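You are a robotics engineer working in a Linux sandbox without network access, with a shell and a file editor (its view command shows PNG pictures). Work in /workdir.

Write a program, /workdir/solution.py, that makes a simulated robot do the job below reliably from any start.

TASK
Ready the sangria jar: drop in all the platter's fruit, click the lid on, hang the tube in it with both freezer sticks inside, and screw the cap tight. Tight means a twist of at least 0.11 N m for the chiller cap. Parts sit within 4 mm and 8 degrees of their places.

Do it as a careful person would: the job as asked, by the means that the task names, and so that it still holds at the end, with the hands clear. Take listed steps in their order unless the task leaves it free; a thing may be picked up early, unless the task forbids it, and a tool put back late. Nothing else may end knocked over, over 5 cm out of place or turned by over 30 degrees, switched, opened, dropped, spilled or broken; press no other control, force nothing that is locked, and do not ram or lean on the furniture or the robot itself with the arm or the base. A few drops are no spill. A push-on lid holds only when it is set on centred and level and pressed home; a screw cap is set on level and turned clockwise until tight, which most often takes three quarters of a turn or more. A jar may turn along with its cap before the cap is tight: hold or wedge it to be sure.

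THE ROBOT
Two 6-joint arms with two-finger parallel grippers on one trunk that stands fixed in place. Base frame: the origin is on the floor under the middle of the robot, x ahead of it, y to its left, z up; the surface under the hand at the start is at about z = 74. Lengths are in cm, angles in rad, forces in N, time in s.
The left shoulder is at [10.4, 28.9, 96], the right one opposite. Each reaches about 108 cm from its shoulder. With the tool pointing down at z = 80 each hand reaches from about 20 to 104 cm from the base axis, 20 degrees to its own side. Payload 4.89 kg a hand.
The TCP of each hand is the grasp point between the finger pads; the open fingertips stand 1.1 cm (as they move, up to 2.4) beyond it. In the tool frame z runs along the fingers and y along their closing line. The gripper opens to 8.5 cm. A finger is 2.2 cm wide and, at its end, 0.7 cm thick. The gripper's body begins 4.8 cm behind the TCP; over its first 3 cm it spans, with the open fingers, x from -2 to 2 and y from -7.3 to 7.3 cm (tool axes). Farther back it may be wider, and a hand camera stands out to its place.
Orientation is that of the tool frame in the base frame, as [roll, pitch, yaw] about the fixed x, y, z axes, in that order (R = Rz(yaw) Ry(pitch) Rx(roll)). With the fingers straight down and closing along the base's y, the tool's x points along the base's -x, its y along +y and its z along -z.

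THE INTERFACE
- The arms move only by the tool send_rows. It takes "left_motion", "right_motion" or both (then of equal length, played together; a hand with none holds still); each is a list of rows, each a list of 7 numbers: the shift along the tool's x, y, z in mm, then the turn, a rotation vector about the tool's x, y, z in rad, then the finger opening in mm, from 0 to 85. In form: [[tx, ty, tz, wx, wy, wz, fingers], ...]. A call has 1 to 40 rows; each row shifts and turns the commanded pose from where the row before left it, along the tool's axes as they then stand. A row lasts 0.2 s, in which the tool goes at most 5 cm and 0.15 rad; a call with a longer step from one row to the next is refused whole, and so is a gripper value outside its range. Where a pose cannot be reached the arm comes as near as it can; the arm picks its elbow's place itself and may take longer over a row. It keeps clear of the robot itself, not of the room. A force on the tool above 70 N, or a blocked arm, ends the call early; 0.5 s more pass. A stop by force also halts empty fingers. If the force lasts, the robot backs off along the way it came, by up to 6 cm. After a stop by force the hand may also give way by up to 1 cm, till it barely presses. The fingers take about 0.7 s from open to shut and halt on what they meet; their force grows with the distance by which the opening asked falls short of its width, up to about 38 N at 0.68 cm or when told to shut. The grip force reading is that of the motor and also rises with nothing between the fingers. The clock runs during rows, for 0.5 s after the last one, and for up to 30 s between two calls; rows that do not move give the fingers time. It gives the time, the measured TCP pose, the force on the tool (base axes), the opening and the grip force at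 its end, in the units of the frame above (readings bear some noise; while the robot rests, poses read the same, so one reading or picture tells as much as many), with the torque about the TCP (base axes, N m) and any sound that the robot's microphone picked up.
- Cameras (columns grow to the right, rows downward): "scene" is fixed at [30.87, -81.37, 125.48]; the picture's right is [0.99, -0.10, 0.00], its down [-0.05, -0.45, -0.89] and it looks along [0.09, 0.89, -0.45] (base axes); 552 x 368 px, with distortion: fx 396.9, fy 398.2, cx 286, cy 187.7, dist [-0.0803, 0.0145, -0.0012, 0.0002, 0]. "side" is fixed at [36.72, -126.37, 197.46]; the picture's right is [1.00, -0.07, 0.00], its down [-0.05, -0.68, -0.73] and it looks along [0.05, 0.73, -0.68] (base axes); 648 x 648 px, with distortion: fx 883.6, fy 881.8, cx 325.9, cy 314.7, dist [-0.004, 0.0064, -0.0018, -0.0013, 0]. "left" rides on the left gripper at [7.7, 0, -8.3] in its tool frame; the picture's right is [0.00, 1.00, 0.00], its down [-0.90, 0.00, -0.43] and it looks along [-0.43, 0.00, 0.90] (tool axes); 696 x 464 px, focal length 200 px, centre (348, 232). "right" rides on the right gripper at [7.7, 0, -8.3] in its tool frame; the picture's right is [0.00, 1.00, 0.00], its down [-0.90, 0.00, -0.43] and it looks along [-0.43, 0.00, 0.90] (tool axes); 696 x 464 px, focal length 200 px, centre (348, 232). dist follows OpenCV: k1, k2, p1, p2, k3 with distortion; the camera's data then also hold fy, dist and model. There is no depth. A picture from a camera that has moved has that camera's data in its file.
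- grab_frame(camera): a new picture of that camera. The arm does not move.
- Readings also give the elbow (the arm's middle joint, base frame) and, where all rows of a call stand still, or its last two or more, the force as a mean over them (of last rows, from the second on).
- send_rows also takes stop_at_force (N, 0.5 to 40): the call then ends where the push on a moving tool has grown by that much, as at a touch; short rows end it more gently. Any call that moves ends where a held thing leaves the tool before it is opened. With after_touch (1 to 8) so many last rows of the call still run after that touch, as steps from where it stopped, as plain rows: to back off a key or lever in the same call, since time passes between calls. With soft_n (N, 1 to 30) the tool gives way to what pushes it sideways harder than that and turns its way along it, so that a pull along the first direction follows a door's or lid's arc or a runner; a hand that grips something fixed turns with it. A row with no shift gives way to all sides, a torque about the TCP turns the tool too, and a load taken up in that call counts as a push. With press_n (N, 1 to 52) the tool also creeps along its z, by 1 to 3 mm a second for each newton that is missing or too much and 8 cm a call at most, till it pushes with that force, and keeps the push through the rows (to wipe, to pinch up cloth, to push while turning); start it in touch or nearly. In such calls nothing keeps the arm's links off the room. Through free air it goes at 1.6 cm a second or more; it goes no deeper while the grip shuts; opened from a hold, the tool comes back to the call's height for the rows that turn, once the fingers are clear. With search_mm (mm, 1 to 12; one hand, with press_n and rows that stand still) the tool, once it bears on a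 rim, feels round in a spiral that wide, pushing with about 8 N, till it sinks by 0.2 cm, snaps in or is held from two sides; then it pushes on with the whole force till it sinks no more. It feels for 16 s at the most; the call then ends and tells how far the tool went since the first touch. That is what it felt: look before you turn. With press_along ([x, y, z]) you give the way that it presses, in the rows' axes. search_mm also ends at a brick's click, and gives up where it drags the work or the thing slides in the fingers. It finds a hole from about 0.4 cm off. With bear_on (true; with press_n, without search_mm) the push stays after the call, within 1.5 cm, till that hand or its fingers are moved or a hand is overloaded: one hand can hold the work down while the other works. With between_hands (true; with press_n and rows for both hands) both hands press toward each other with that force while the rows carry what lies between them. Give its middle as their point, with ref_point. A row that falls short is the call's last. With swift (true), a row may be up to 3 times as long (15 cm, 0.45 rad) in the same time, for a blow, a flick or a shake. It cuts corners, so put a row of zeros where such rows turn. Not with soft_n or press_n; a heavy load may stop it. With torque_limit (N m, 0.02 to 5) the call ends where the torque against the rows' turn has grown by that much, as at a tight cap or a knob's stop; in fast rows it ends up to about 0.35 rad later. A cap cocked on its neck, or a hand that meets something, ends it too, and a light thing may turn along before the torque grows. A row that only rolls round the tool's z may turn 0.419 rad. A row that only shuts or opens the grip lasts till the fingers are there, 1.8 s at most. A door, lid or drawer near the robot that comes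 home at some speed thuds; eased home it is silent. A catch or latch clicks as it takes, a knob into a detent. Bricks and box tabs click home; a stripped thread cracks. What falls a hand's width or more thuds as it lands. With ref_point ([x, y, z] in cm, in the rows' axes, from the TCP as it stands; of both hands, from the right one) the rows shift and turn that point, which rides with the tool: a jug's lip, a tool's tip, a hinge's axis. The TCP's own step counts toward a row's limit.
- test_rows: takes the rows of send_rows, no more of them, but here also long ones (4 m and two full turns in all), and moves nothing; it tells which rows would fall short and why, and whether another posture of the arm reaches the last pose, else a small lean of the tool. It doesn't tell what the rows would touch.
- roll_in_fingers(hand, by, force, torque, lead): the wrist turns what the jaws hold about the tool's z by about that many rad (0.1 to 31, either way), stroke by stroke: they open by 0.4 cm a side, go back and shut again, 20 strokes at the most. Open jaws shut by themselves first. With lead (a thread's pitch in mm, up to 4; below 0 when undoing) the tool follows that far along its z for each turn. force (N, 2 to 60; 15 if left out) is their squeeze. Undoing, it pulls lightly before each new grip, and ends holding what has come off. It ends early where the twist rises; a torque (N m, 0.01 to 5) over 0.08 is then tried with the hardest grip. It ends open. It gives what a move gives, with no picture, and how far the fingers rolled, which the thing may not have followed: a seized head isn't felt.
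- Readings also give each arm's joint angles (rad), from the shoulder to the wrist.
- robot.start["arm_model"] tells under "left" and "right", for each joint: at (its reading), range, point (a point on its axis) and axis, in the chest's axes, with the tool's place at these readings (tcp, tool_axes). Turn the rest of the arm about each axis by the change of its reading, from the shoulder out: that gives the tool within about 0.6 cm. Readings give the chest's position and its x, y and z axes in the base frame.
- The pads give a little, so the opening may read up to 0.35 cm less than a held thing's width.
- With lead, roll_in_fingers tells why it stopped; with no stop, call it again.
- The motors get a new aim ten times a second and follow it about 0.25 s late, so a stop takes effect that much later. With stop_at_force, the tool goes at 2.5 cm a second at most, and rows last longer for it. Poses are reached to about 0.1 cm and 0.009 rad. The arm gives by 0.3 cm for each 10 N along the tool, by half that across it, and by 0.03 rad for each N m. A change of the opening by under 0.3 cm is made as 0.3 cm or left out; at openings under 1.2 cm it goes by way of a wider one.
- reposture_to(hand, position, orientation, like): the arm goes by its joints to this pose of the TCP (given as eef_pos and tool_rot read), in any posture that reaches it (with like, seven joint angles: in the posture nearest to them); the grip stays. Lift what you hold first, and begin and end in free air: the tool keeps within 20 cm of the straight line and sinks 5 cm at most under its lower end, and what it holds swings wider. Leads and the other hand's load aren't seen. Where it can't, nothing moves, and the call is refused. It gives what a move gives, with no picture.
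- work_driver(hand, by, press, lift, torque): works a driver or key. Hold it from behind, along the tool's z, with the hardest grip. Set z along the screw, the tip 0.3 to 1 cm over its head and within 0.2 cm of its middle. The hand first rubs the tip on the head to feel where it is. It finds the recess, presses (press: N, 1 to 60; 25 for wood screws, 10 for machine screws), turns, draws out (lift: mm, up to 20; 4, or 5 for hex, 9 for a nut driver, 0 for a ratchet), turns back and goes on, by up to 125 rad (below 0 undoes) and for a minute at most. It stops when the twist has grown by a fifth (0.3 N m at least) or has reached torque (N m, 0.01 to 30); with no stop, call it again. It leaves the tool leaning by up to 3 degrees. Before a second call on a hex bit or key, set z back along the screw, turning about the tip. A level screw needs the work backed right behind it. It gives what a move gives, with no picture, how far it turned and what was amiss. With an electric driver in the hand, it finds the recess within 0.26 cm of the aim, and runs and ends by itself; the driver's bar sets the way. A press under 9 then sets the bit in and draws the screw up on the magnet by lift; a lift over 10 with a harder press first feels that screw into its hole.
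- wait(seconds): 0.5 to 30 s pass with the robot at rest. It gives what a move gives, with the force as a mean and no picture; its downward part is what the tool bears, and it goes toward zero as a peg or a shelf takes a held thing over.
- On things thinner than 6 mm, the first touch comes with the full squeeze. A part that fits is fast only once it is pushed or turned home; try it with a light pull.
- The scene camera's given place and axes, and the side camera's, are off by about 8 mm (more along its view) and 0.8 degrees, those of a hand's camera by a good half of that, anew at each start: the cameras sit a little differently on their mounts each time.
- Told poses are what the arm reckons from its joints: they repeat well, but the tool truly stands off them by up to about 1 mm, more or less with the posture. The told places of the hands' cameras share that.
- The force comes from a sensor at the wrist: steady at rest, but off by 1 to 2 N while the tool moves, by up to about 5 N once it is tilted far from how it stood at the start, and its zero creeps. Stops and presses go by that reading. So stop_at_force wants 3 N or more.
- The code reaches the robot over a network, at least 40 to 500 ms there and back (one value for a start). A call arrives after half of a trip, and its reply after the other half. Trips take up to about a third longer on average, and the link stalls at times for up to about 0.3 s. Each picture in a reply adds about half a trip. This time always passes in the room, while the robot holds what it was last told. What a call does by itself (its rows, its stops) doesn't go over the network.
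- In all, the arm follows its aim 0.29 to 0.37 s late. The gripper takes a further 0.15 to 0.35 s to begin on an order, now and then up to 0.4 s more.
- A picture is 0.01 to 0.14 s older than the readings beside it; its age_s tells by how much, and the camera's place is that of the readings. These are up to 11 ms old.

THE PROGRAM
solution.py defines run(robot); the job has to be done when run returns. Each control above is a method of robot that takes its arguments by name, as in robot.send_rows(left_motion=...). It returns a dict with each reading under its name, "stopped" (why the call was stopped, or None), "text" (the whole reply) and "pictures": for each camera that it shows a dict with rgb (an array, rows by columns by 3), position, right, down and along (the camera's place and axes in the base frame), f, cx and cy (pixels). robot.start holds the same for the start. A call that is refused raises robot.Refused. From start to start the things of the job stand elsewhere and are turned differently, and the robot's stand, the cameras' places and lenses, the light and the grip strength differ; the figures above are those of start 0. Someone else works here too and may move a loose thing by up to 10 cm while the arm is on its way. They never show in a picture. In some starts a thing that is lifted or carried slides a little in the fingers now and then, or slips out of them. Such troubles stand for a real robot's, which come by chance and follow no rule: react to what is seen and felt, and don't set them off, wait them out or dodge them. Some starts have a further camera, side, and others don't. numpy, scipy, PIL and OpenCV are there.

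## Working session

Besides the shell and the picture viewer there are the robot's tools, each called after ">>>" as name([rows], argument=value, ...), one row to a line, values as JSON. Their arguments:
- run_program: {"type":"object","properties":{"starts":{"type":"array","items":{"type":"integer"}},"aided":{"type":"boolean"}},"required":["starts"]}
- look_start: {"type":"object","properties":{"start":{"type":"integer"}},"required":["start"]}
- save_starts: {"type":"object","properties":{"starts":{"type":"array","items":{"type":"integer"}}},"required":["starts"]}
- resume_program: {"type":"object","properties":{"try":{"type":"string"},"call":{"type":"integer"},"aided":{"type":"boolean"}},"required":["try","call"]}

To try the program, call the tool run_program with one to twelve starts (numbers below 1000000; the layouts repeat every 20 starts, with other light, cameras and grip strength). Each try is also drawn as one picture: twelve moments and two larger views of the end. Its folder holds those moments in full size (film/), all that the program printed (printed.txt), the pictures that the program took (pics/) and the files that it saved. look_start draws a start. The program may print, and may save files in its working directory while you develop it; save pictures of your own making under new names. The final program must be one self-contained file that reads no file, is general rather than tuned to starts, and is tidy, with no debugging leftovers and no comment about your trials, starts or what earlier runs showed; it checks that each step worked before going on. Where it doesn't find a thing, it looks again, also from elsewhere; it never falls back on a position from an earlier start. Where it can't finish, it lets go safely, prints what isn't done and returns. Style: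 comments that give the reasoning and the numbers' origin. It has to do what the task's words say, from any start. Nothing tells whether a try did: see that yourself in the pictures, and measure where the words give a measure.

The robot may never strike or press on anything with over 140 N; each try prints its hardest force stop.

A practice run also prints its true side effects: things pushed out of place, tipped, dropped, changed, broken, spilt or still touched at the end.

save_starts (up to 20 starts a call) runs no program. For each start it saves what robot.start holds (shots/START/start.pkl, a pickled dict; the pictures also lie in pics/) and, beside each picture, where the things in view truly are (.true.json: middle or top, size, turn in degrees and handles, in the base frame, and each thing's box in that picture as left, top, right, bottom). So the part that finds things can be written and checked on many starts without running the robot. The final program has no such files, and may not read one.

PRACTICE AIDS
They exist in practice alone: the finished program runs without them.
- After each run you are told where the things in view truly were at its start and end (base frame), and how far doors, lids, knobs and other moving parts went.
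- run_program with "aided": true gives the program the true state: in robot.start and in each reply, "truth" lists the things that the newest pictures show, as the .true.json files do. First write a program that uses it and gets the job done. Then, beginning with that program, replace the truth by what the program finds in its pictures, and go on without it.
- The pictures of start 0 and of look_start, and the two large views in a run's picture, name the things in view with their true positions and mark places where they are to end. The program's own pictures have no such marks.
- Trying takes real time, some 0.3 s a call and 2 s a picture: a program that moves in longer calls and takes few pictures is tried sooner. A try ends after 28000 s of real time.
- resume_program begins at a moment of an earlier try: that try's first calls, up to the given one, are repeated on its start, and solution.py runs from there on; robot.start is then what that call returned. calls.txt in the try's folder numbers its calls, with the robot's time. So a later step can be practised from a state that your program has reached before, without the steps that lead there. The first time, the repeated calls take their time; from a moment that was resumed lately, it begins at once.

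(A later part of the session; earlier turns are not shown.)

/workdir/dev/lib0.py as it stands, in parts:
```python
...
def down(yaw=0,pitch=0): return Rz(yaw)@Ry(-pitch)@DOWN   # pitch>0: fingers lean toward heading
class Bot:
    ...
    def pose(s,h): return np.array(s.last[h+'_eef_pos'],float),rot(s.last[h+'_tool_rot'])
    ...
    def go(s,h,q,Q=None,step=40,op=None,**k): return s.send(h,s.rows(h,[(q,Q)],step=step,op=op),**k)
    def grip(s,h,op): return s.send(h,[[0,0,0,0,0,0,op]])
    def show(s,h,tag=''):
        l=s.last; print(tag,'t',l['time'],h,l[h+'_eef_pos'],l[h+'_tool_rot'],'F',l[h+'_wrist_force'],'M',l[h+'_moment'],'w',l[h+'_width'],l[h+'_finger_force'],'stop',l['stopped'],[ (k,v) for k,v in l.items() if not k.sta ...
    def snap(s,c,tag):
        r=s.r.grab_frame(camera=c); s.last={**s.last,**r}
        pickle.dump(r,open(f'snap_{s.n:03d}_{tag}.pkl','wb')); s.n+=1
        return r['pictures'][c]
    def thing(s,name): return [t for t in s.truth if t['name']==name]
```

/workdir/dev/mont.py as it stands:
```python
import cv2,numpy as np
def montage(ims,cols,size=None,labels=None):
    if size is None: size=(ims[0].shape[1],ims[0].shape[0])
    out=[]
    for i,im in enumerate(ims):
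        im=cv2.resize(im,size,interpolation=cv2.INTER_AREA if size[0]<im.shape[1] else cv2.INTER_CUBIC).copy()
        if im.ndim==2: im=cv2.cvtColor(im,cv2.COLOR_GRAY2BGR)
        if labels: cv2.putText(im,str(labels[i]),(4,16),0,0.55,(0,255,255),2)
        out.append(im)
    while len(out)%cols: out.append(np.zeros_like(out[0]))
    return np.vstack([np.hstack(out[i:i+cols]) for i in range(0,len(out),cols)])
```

View /workdir/dev/a.png

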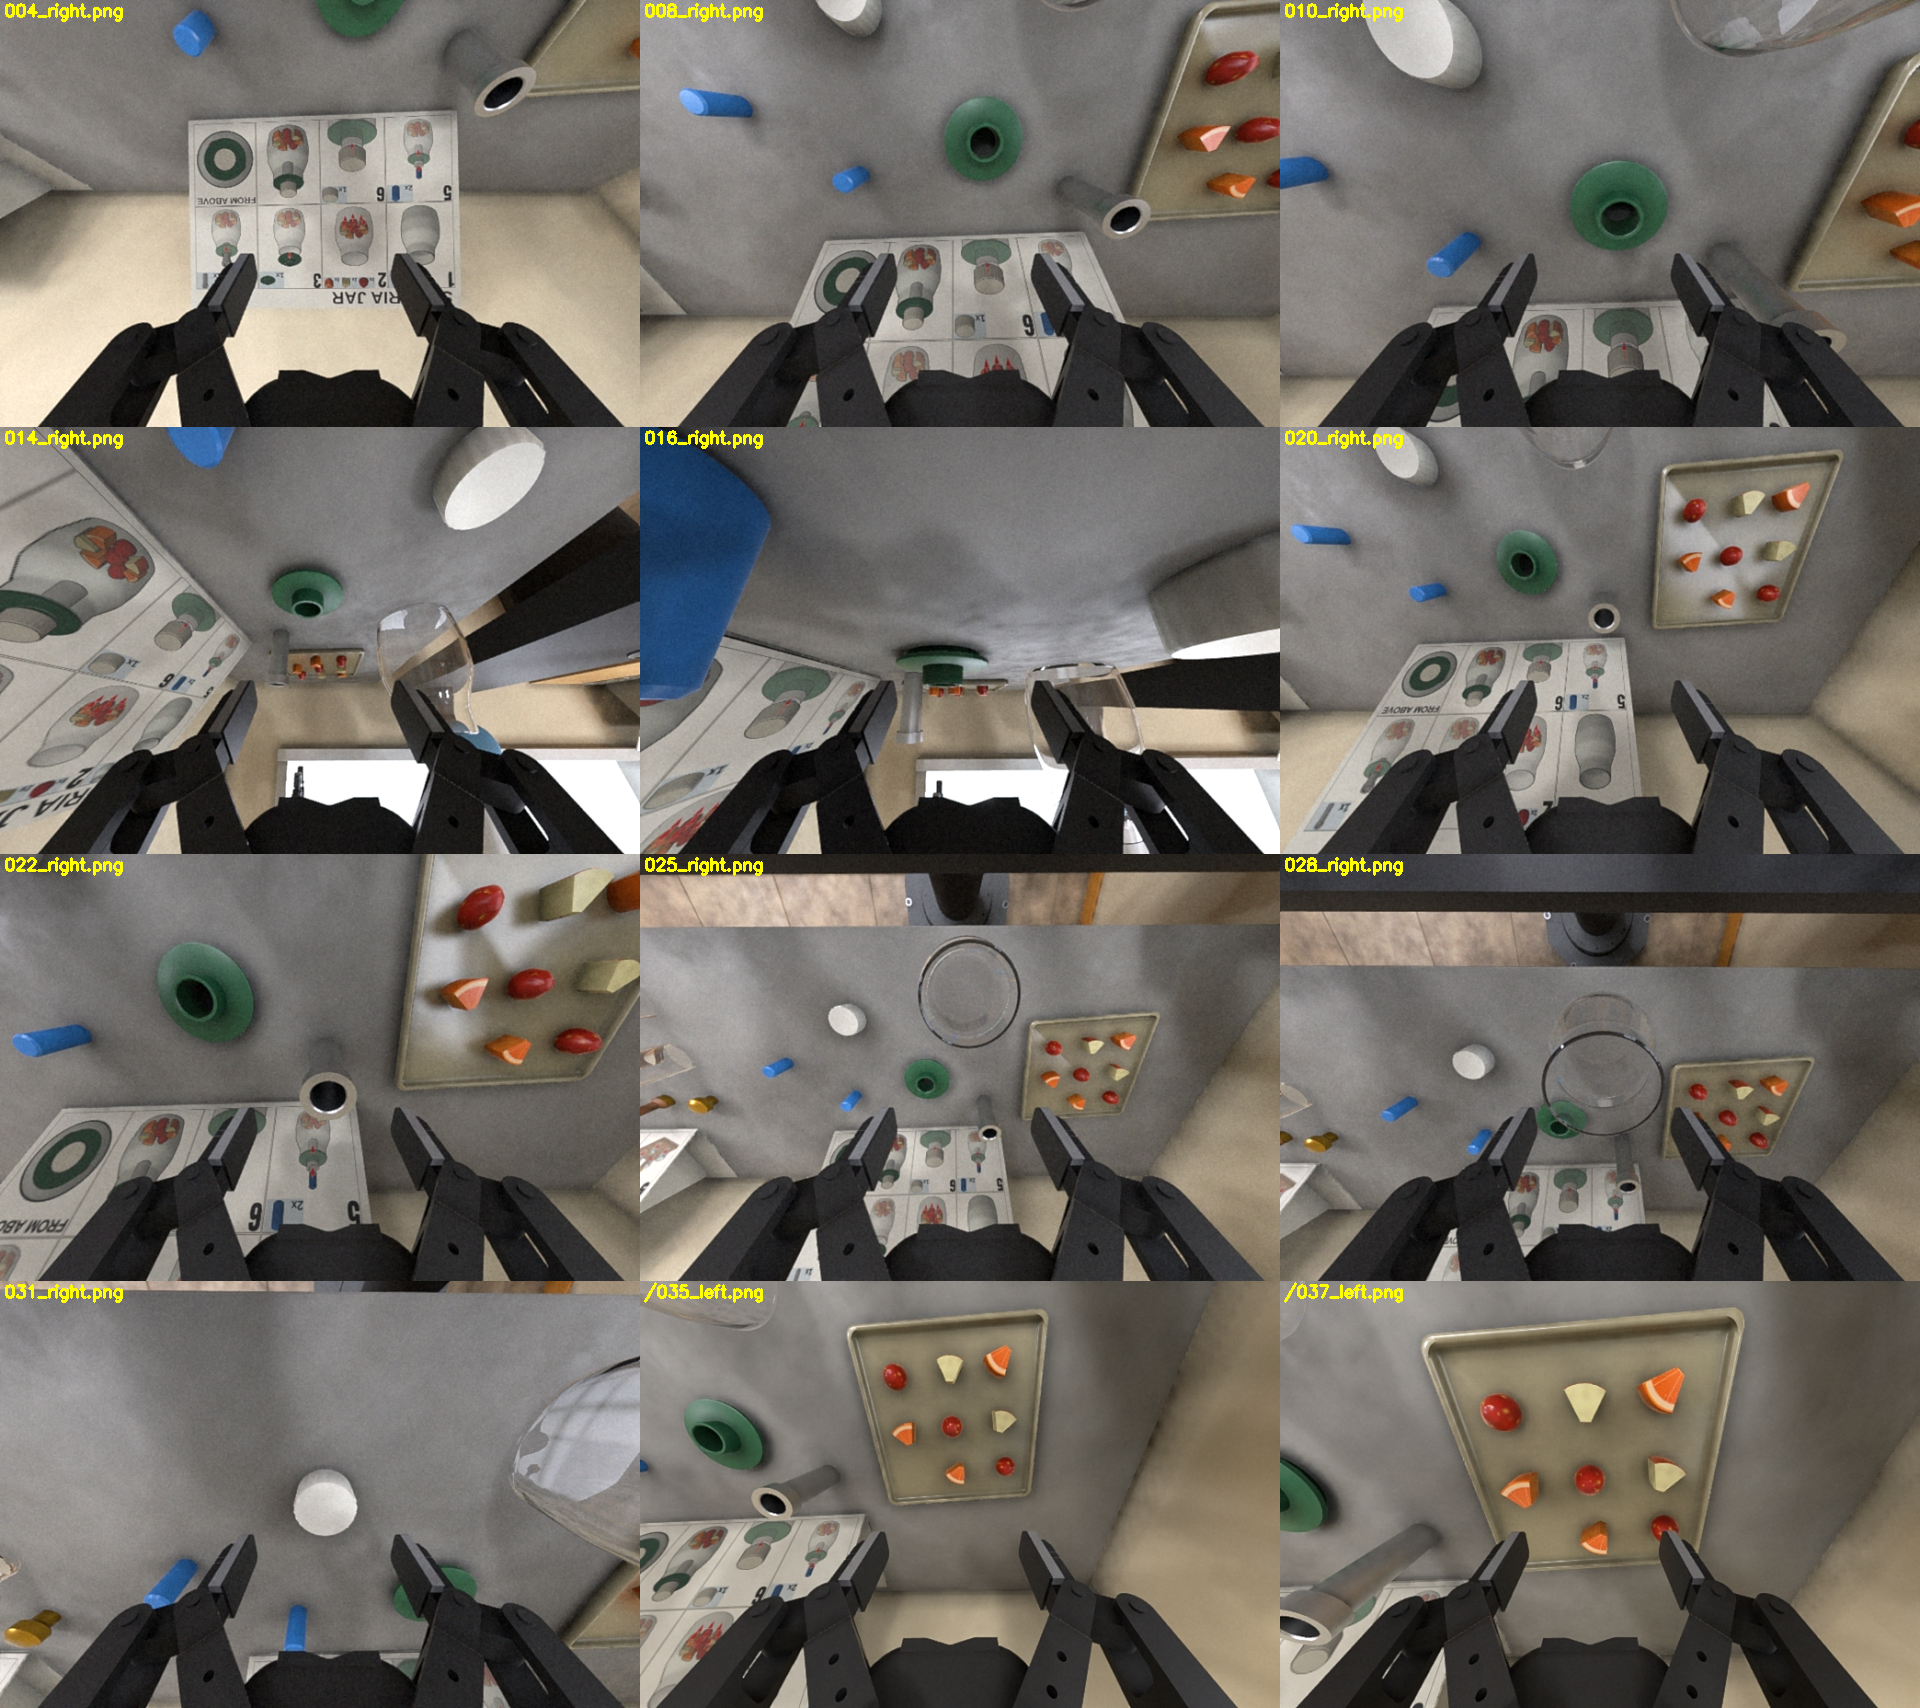

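View /workdir/dev/b.png

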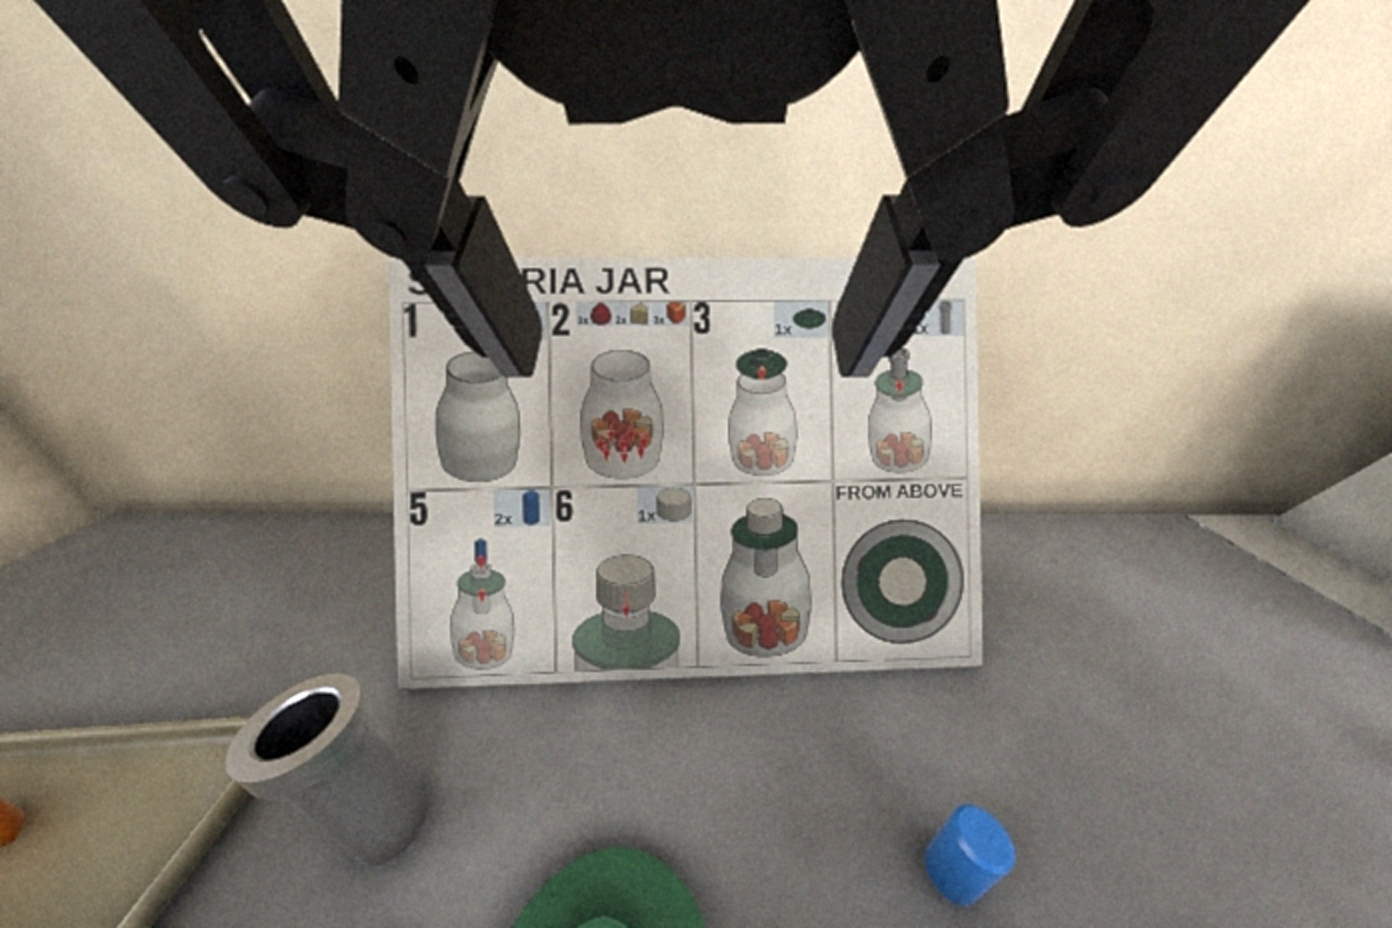

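```bash
cd /workdir; cat dev/lib0.py > solution.py; cat >> solution.py <<'E'
def run(robot):
    b=Bot(robot); h='right'
    # left camera looks level along -y at a point in the air
    P=np.array([52,5,105.])
    def cam_pose(pos,along,up):
        along=np.array(along,float); along/=np.linalg.norm(along)
        dn=-np.array(up,float); dn-=along*(dn@along); dn/=np.linalg.norm(dn); rt=np.cross(dn,along)
        C=np.array([[0,1,0],[-0.903,0,-0.43],[-0.43,0,0.903]]).T
        R=np.array([rt,dn,along]).T@C.T
        R=Ro.from_matrix(R).as_matrix()
        return np.array(pos)-R@[7.7,0,-8.3],R
    b.go('left',[52,35,110],down(-np.pi/2,0)); b.show('left')
    b.go('left',[52,14,108],down(-np.pi/2,1.2)); b.show('left')
    def inspect(name,z,op,tag):
        t=b.thing(name)[0]; x,y,_=t['centre']
        b.go(h,[x,y-0,100],down(),op=op); 
        b.go(h,[x,y,z+3],down()); b.go(h,[x,y,z],down(),step=10); b.show(h,tag)
        b.snap(h,tag+'_open')
        b.grip(h,0); b.show(h,tag+' shut'); b.snap(h,tag+'_shut')
        b.go(h,[x,y,100],down()); b.go(h,[52,-2,100],down()); b.show(h); 
        r=robot.wait(seconds=1); print('weight',r['right_wrist_force'])
        b.snap('left',tag+'_side')
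        b.go(h,[52,-2,106],down()); b.show(h);b.snap('left',tag+'_under')
        b.go(h,[52,-2,100],down())
        b.go(h,[x,y,100],down()); b.go(h,[x,y,z+3],down()); b.go(h,[x,y,z+0.05],down(),step=10); b.grip(h,op); b.go(h,[x,y,100],down())
    b.go('left',[52,14,106],down(-np.pi/2,1.2)); b.show('left')
    inspect('jar lid',77.9,70,'lid')
    inspect('chiller cap',77.4,80,'cap')
    inspect('freezer stick',79.0,50,'stick')
    b.go('left',[52,30,112],down(-np.pi/2,1.2)); b.show('left')
    t=b.thing('chiller tube')[0]; x,y,_=t['centre']; z=85.2
    b.go(h,[x,y,100],down(),op=70); b.go(h,[x,y,z+3],down()); b.go(h,[x,y,z],down(),step=10); b.snap(h,'tube_open'); b.grip(h,0); b.show(h,'tube'); b.snap(h,'tube_shut')
    b.go(h,[x,y,100],down()); b.go(h,[52,-2,104],down()); b.go('left',[52,14,106],down(-np.pi/2,1.2)); b.snap('left','tube_side')
    r=robot.wait(seconds=1); print('weight',r['right_wrist_force'])
    b.go(h,[52,-2,114],down());b.snap('left','tube_under')
E
```

```text
(no output)
```

>>> run_program(starts=[0], aided=true)

```text
start 0: the program ran to its end; ended at 90 s after 71 calls; force stops 0; side effects: sg tube is still touched; picture: runs/004_start0/film.png
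truly, at the start (base frame, cm): sangria jar middle [31.9, 1.7, 83.0], turned 153.0 degrees; orange chunk middle [40.9, 32.4, 75.7], turned -129.0 degrees; orange chunk middle [49.5, 20.1, 75.7], turned 113.0 degrees; orange chunk middle [55.2, 27.2, 75.7], turned -118.0 degrees; apple chunk middle [41.9, 26.4, 75.7], turned 89.0 degrees; apple chunk middle [47.9, 33.4, 75.7], turned 72.0 degrees; small strawberry middle [42.6, 19.3, 75.9], turned -159.0 degrees; small strawberry middle [48.6, 26.5, 75.9], turned -89.0 degrees; small strawberry middle [54.4, 34.7, 75.9], turned 50.0 degrees; chiller tube middle [56.0, 6.3, 79.3], turned 94.0 degrees; freezer stick middle [54.2, -23.2, 76.4], turned 46.0 degrees; freezer stick middle [46.0, -35.7, 76.4], turned 155.0 degrees; jar lid middle [50.0, -6.4, 75.6], turned 155.0 degrees; chiller cap middle [36.9, -19.9, 75.4], turned 132.0 degrees; leaflet middle [73.9, -10.0, 87.3], turned -88.0 degrees; fruit platter middle [48.5, 26.8, 74.7], turned -86.0 degrees
truly, at the end (base frame, cm): sangria jar middle [31.9, 1.7, 83.0], turned 153.0 degrees; orange chunk middle [40.9, 32.4, 75.7], turned -129.0 degrees; orange chunk middle [49.5, 20.1, 75.7], turned 113.0 degrees; orange chunk middle [55.2, 27.2, 75.7], turned -118.0 degrees; apple chunk middle [41.9, 26.4, 75.7], turned 89.0 degrees; apple chunk middle [47.9, 33.4, 75.7], turned 72.0 degrees; small strawberry middle [42.6, 19.3, 75.9], turned -159.0 degrees; small strawberry middle [48.6, 26.5, 75.9], turned -89.0 degrees; small strawberry middle [54.4, 34.7, 75.9], turned 50.0 degrees; chiller tube middle [52.1, -2.1, 108.1], turned 94.0 degrees; freezer stick middle [54.3, -23.2, 76.4], turned 46.0 degrees; freezer stick middle [46.0, -35.7, 76.4], turned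 155.0 degrees; jar lid middle [50.0, -6.4, 75.6], turned 155.0 degrees; chiller cap middle [36.7, -19.9, 75.4], turned 133.0 degrees; fruit platter middle [48.5, 26.8, 74.7], turned -86.0 degrees; leaflet middle [73.9, -10.0, 87.3], turned -88.0 degrees
 t 3.1 left [52.0, 35.06, 110.0] [3.14, -0.003, 1.572] F [0.2, 0.3, 0.0] M [-0.03, 0.03, -0.04] w 8.51 0.0 stop None []
 t 5.6 left [51.98, 13.95, 108.07] [-3.138, 1.199, 1.573] F [-2.3, -0.2, 0.9] M [0.04, -0.09, 0.33] w 8.51 0.1 stop None []
 t 6.4 left [52.0, 13.97, 105.95] [-3.136, 1.203, 1.574] F [-1.8, 0.0, 1.2] M [0.05, -0.08, 0.28] w 8.51 0.1 stop None []
lid t 11.1 right [49.93, -6.43, 77.91] [-3.142, -0.002, 3.142] F [0.1, -0.5, 0.6] M [0.07, 0.01, 0.02] w 7.03 0.0 stop None []
lid shut t 13.3 right [49.95, -6.44, 77.94] [3.14, 0.0, 3.142] F [-0.4, -0.6, 2.9] M [0.04, -0.01, 0.01] w 4.32 37.4 stop None []
 t 16.4 right [52.04, -1.93, 99.97] [3.14, 0.0, 3.142] F [-0.3, -0.5, -0.6] M [0.06, -0.03, 0.02] w 4.32 37.3 stop None []
weight [-0.3, -0.4, -0.8]
 t 19.2 right [52.04, -2.05, 106.01] [-3.142, 0.0, 3.142] F [0.1, -0.3, -1.0] M [0.06, 0.01, 0.0] w 4.32 37.7 stop None []
cap t 32.6 right [36.97, -19.86, 77.4] [3.141, 0.005, 3.142] F [-0.7, -0.5, -0.2] M [0.08, -0.09, 0.01] w 8.05 0.0 stop None []
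cap shut t 34.8 right [36.96, -19.86, 77.41] [3.14, 0.005, 3.142] F [-0.9, -0.4, -0.2] M [0.05, -0.12, 0.02] w 5.15 37.6 stop None []
 t 38.8 right [52.05, -1.97, 99.95] [3.14, 0.0, 3.141] F [-0.4, -0.1, -0.2] M [0.02, -0.05, 0.01] w 5.15 37.2 stop None []
weight [-0.3, -0.1, -0.4]
 t 41.6 right [52.01, -2.01, 106.02] [-3.14, -0.003, -3.142] F [-0.5, -0.2, -0.8] M [0.03, -0.05, 0.01] w 5.15 37.5 stop None []
stick t 56.0 right [54.25, -23.24, 79.0] [-3.133, 0.005, 3.142] F [0.1, 0.2, 0.3] M [-0.03, 0.04, 0.02] w 4.95 0.1 stop None []
stick shut t 57.6 right [54.25, -23.24, 79.01] [-3.133, 0.005, 3.142] F [-0.2, 0.0, 0.8] M [0.02, 0.0, 0.02] w 2.41 37.8 stop None []
 t 61.4 right [51.95, -1.93, 100.03] [3.14, 0.002, -3.141] F [-0.1, -0.4, -0.7] M [0.07, -0.03, 0.02] w 2.41 37.4 stop None []
weight [-0.2, -0.2, -0.7]
 t 64.2 right [52.02, -2.1, 106.02] [3.138, -0.007, 3.141] F [-0.2, -0.1, -0.5] M [0.03, -0.03, 0.01] w 2.41 38.2 stop None []
 t 75.2 left [51.94, 30.07, 111.9] [3.14, 1.199, 1.571] F [-2.3, -0.7, 0.9] M [0.07, -0.11, 0.31] w 8.51 0.0 stop None []
tube t 82.2 right [55.99, 6.26, 85.21] [3.136, -0.002, -3.14] F [0.0, -0.1, 0.2] M [0.01, -0.01, 0.04] w 4.19 37.3 stop None []
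weight [-0.2, 0.3, -1.1]
```

```bash
cd /workdir/dev; cat > sn.py <<'E'
import pickle,glob,numpy as np,cv2
from mont import montage
def load(run,pat='*'):
    out={}
    for f in sorted(glob.glob(f'/workdir/runs/{run}*/snap_{pat}.pkl')):
        r=pickle.load(open(f,'rb')); p=list(r['pictures'].values())[0]; p['truth']=r.get('truth'); out[f.split('snap_')[1][:-4]]=p
    return out
def bgr(p,g=1.3): return np.clip(p['rgb'][...,::-1]*g,0,255).astype(np.uint8)
E
python3 -c "
from sn import *
S=load('004')
ks=[k for k in S if 'side' in k or 'under' in k]
cv2.imwrite('a.png',montage([cv2.rotate(bgr(S[k])[20:290,213:483],cv2.ROTATE_180) for k in ks],4,(480,480),ks))
ks=[k for k in S if 'open' in k or 'shut' in k]
cv2.imwrite('b.png',montage([bgr(S[k])[130:420,203:493] for k in ks],4,(400,400),ks))
"
```

```text
(no output)
```

View /workdir/dev/a.png

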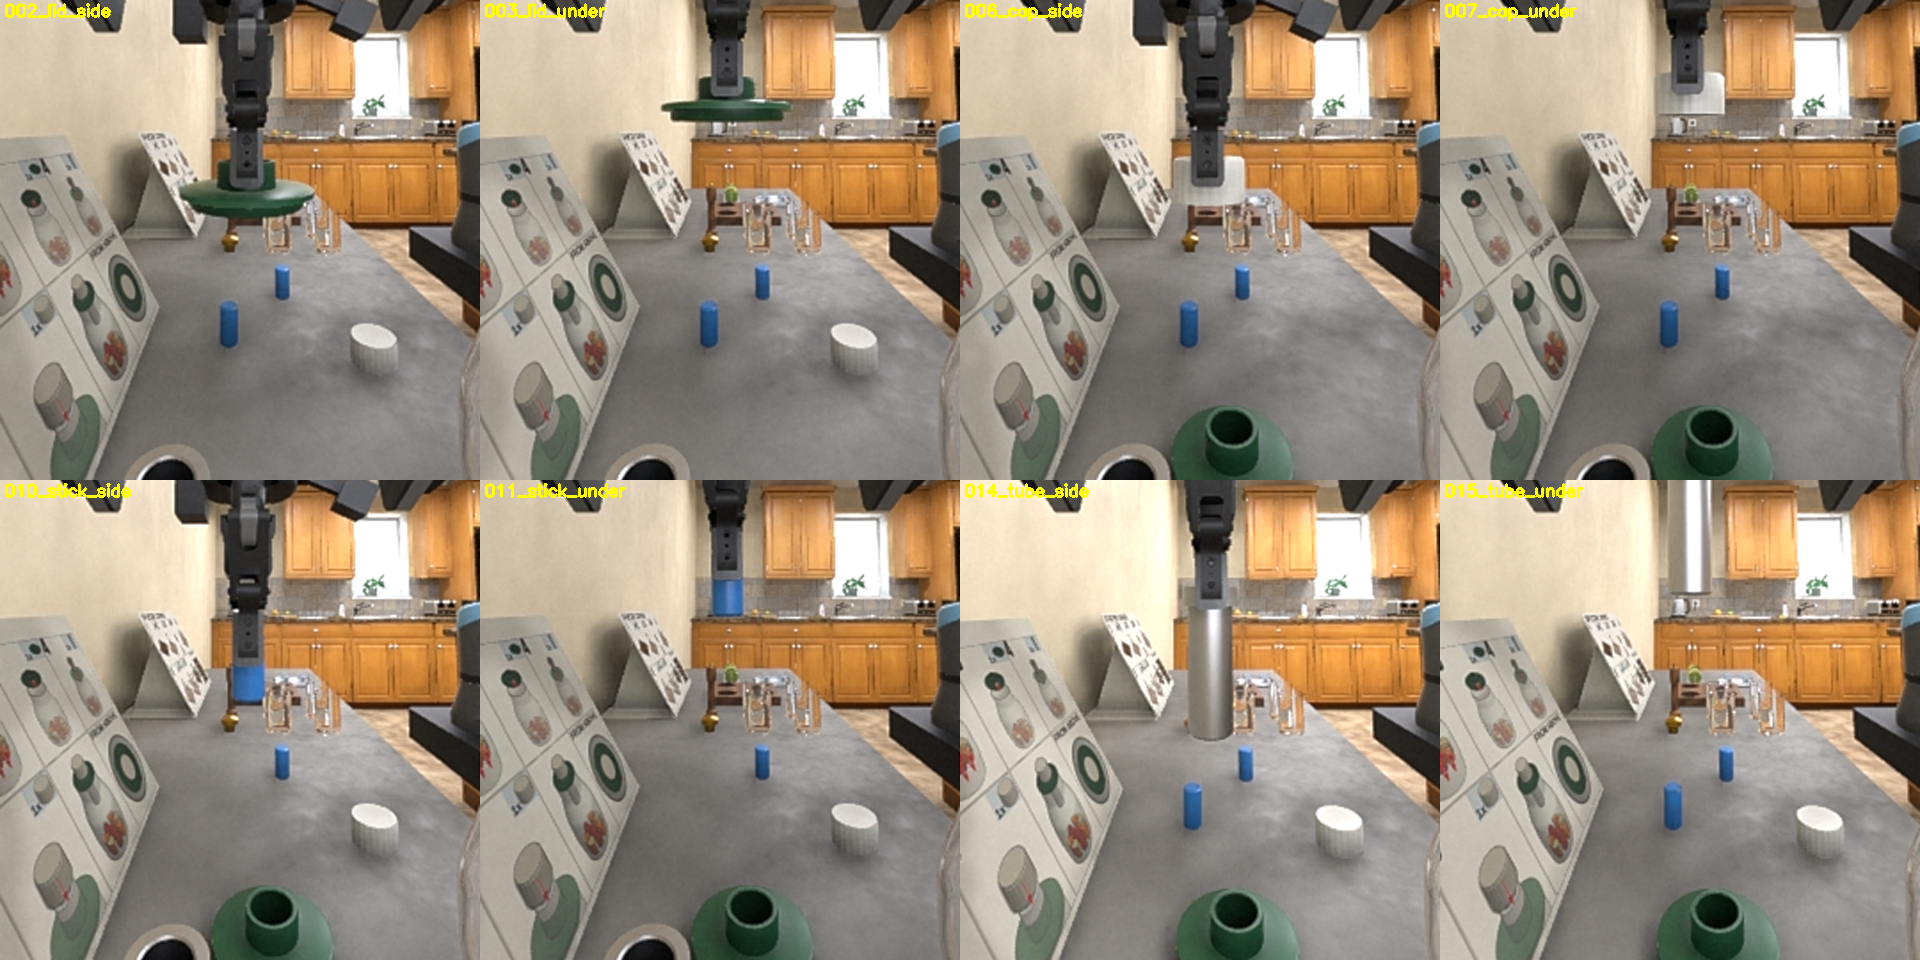

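View /workdir/dev/b.png

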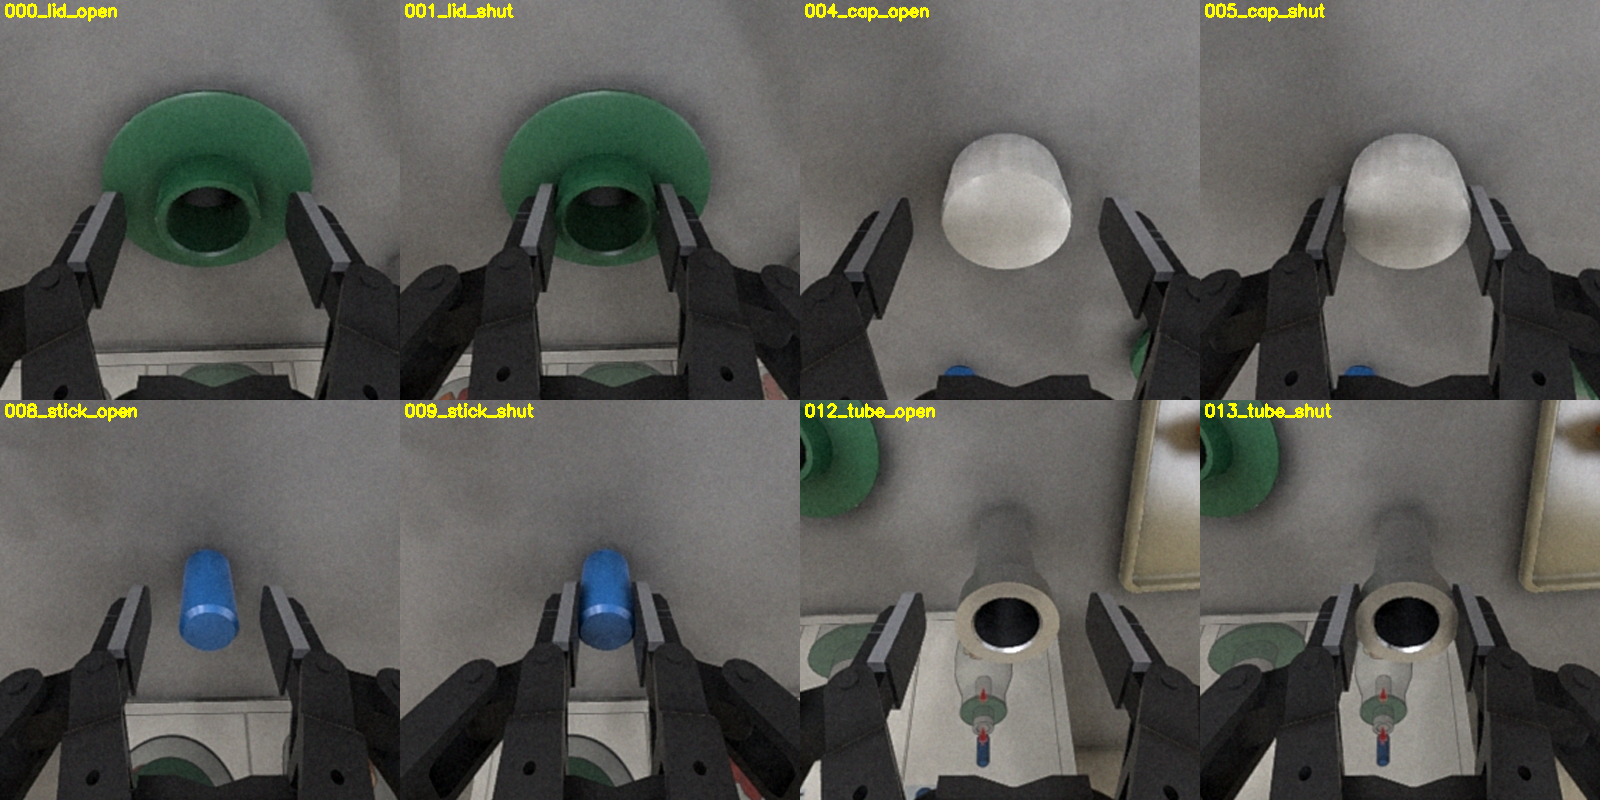

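```bash
cd /workdir; cat dev/lib0.py > solution.py; cat >> solution.py <<'E'
def wrap(a,p=2*np.pi): return (a+p/2)%p-p/2
def run(robot):
    b=Bot(robot); J=np.array(b.thing('sangria jar')[0]['centre'][:2])
    b.go('right',[50,-30,108],down())
    h='left'
    fr=[t for t in b.truth if 'chunk' in t['name'] or 'straw' in t['name']]
    for i,t in enumerate(fr):
        x,y,_=t['centre']; a=np.radians(t['yaw'])
        yaw=wrap(a+(np.pi/2 if i%2 else 0),np.pi) if 'chunk' in t['name'] else 0
        b.go(h,[x,y,100],down(yaw),op=50); b.go(h,[x,y,82],down(yaw)); b.snap(h,'fr%d'%i)
        b.go(h,[x,y,77.3],down(yaw),step=12); b.grip(h,15); b.show(h,t['name']+str(i%2))
        b.go(h,[x,y,100],down(yaw)); b.show(h); b.snap(h,'frheld%d'%i)
        b.go(h,[*J,100],down(0)); b.go(h,[*J,92.5],down(0)); b.show(h)
        b.grip(h,45); b.show(h,'rel'); b.go(h,[*J,100],down(0)); b.show(h)
    b.snap(h,'full')
    b.go(h,[45,30,108],down())
    h='right'
    def pick(name,z,op,i=0,zc=100):
        t=b.thing(name)[i]; x,y,_=t['centre']
        b.go(h,[*b.pose(h)[0][:2],max(zc,b.pose(h)[0][2])],down(),op=op)
        b.go(h,[x,y,zc],down(),op=op); b.go(h,[x,y,z+3],down()); b.go(h,[x,y,z],down(),step=10); b.grip(h,0); b.show(h,name)
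        b.go(h,[x,y,zc],down())
    pick('jar lid',77.9,70)
    b.go(h,[*J,100],down()); b.go(h,[*J,96.6],down(),step=10); b.show(h); b.snap(h,'lidover')
    for k in range(14):
        b.go(h,[*J,96.2-0.15*k],down(),step=10); b.show(h,'press')
        if b.last['right_wrist_force'][2]>35: break
    b.grip(h,70); b.show(h); b.go(h,[*J,103],down()); b.snap(h,'lidon'); print(robot.grab_frame(camera='scene')['truth'])
E
```

```text
(no output)
```

>>> run_program(starts=[0], aided=true)

```text
start 0: the program ran to its end; ended at 156 s after 118 calls; force stops 0; side effects: sg berry broken; sg berry broken; sg berry broken; picture: runs/005_start0/film.png
truly, at the start (base frame, cm): sangria jar middle [31.9, 1.7, 83.0], turned 153.0 degrees; orange chunk middle [40.9, 32.4, 75.7], turned -129.0 degrees; orange chunk middle [49.5, 20.1, 75.7], turned 113.0 degrees; orange chunk middle [55.2, 27.2, 75.7], turned -118.0 degrees; apple chunk middle [41.9, 26.4, 75.7], turned 89.0 degrees; apple chunk middle [47.9, 33.4, 75.7], turned 72.0 degrees; small strawberry middle [42.6, 19.3, 75.9], turned -159.0 degrees; small strawberry middle [48.6, 26.5, 75.9], turned -89.0 degrees; small strawberry middle [54.4, 34.7, 75.9], turned 50.0 degrees; chiller tube middle [56.0, 6.3, 79.3], turned 94.0 degrees; freezer stick middle [54.2, -23.2, 76.4], turned 46.0 degrees; freezer stick middle [46.0, -35.7, 76.4], turned 155.0 degrees; jar lid middle [50.0, -6.4, 75.6], turned 155.0 degrees; chiller cap middle [36.9, -19.9, 75.4], turned 132.0 degrees; leaflet middle [73.9, -10.0, 87.3], turned -88.0 degrees; fruit platter middle [48.5, 26.8, 74.7], turned -86.0 degrees
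truly, at the end (base frame, cm): sangria jar middle [31.9, 1.7, 83.0], turned 153.0 degrees; orange chunk middle [31.4, 2.9, 76.0], turned -173.0 degrees; orange chunk middle [35.3, 1.9, 76.0], turned 87.0 degrees; orange chunk middle [31.9, 0.2, 76.1], turned -171.0 degrees; apple chunk middle [33.3, 5.0, 75.8], turned 17.0 degrees; apple chunk middle [32.4, -2.5, 76.2], turned 7.0 degrees; small strawberry middle [29.3, 5.0, 76.2], turned 92.0 degrees; small strawberry middle [31.4, 5.6, 77.4], turned 108.0 degrees; small strawberry middle [33.2, 3.5, 78.5], turned 26.0 degrees; chiller tube middle [56.0, 6.3, 79.3], turned 94.0 degrees; freezer stick middle [54.2, -23.2, 76.4], turned 46.0 degrees; freezer stick middle [46.0, -35.7, 76.4], turned 155.0 degrees; jar lid middle [31.9, 1.7, 92.8], turned 155.0 degrees; chiller cap middle [36.9, -19.9, 75.4], turned 132.0 degrees; fruit platter middle [48.5, 26.8, 74.7], turned -86.0 degrees
2, 94.71] [-3.142, 0.001, 3.137] F [4.5, -2.7, 25.0] M [0.0, 0.01, -0.12] w 4.32 37.3 stop None []
press t 151.1 right [31.9, 1.71, 94.71] [-3.142, 0.003, 3.138] F [4.5, -3.6, 30.7] M [-0.15, -0.01, -0.16] w 4.32 37.5 stop None []
press t 152.0 right [31.9, 1.72, 94.7] [3.142, 0.0, -3.141] F [2.7, -6.4, 43.6] M [-0.04, -0.07, -0.15] w 4.32 37.4 stop None []
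 t 154.3 right [31.9, 1.71, 94.71] [3.142, 0.0, -3.141] F [-0.2, -0.1, 0.1] M [0.01, -0.01, 0.01] w 7.03 0.1 stop None []
[{'name': 'sangria jar', 'centre': [31.9, 1.7, 83.0], 'size': [13.1, 13.1, 18.0], 'yaw': 153.0, 'tilt': 0, 'foot_top_z': [74.0, 92.0]}, {'name': 'orange chunk', 'centre': [31.4, 2.9, 76.0], 'size': [3.2, 2.7, 2.5], 'yaw': -173.0, 'tilt': 0, 'foot_top_z': [74.8, 77.3]}, {'name': 'orange chunk', 'centre': [35.3, 1.9, 76.0], 'size': [3.2, 2.7, 2.5], 'yaw': 87.0, 'tilt': 180, 'foot_top_z': [74.8, 77.3]}, {'name': 'orange chunk', 'centre': [31.9, 0.2, 76.1], 'size': [3.2, 2.7, 2.5], 'yaw': -171.0, 'tilt': 90, 'foot_top_z': [74.6, 77.6]}, {'name': 'apple chunk', 'centre': [33.3, 5.0, 75.8], 'size': [3.2, 2.7, 2.5], 'yaw': 17.0, 'tilt': 90, 'foot_top_z': [73.8, 77.8]}, {'name': 'apple chunk', 'centre': [32.4, -2.5, 76.2], 'size': [3.2, 2.7, 2.5], 'yaw': 7.0, 'tilt': 90, 'foot_top_z': [74.4, 78.0]}, {'name': 'small strawberry', 'centre': [29.3, 5.0, 76.2], 'size': [3.0, 3.0, 2.8], 'yaw': 92.0, 'tilt': 0, 'foot_top_z': [74.8, 77.6]}, {'name': 'small strawberry', 'centre': [31.4, 5.6, 77.4], 'size': [3.0, 3.0, 2.8], 'yaw': 108.0, 'tilt': 132, 'foot_top_z': [75.1, 79.7]}, {'name': 'small strawberry', 'centre': [33.2, 3.5, 78.5], 'size': [3.0, 3.0, 2.8], 'yaw': 26.0, 'tilt': 68, 'foot_top_z': [76.2, 80.8]}, {'name': 'chiller tube', 'centre': [56.0, 6.3, 79.3], 'size': [4.2, 4.2, 10.6], 'yaw': 94.0, 'tilt': 0, 'foot_top_z': [74.0, 84.6]}, {'name': 'freezer stick', 'centre': [54.2, -23.2, 76.4], 'size': [2.4, 2.4, 4.8], 'yaw': 46.0, 'tilt': 0, 'foot_top_z': [74.0, 78.8]}, {'name': 'freezer stick', 'centre': [46.0, -35.7, 76.4], 'size': [2.4, 2.4, 4.8], 'yaw': 155.0, 'tilt': 0, 'foot_top_z': [74.0, 78.8]}, {'name': 'jar lid', 'centre': [31.9, 1.7, 92.8], 'size': [9.8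, 9.8, 3.2], 'yaw': 155.0, 'tilt': 0, 'foot_top_z': [91.2, 94.4]}, {'name': 'chiller cap', 'centre': [36.9, -19.9, 75.4], 'size': [5.3, 5.3, 2.9], 'yaw': 132.0, 'tilt': 0, 'foot_top_z': [74.0, 76.9]}, {'name': 'fruit platter', 'centre': [48.5, 26.8, 74.7], 'size': [24.0, 24.0, 1.4], 'yaw': -86.0, 'tilt': 0, 'foot_top_z': [74.0, 75.4]}]
```

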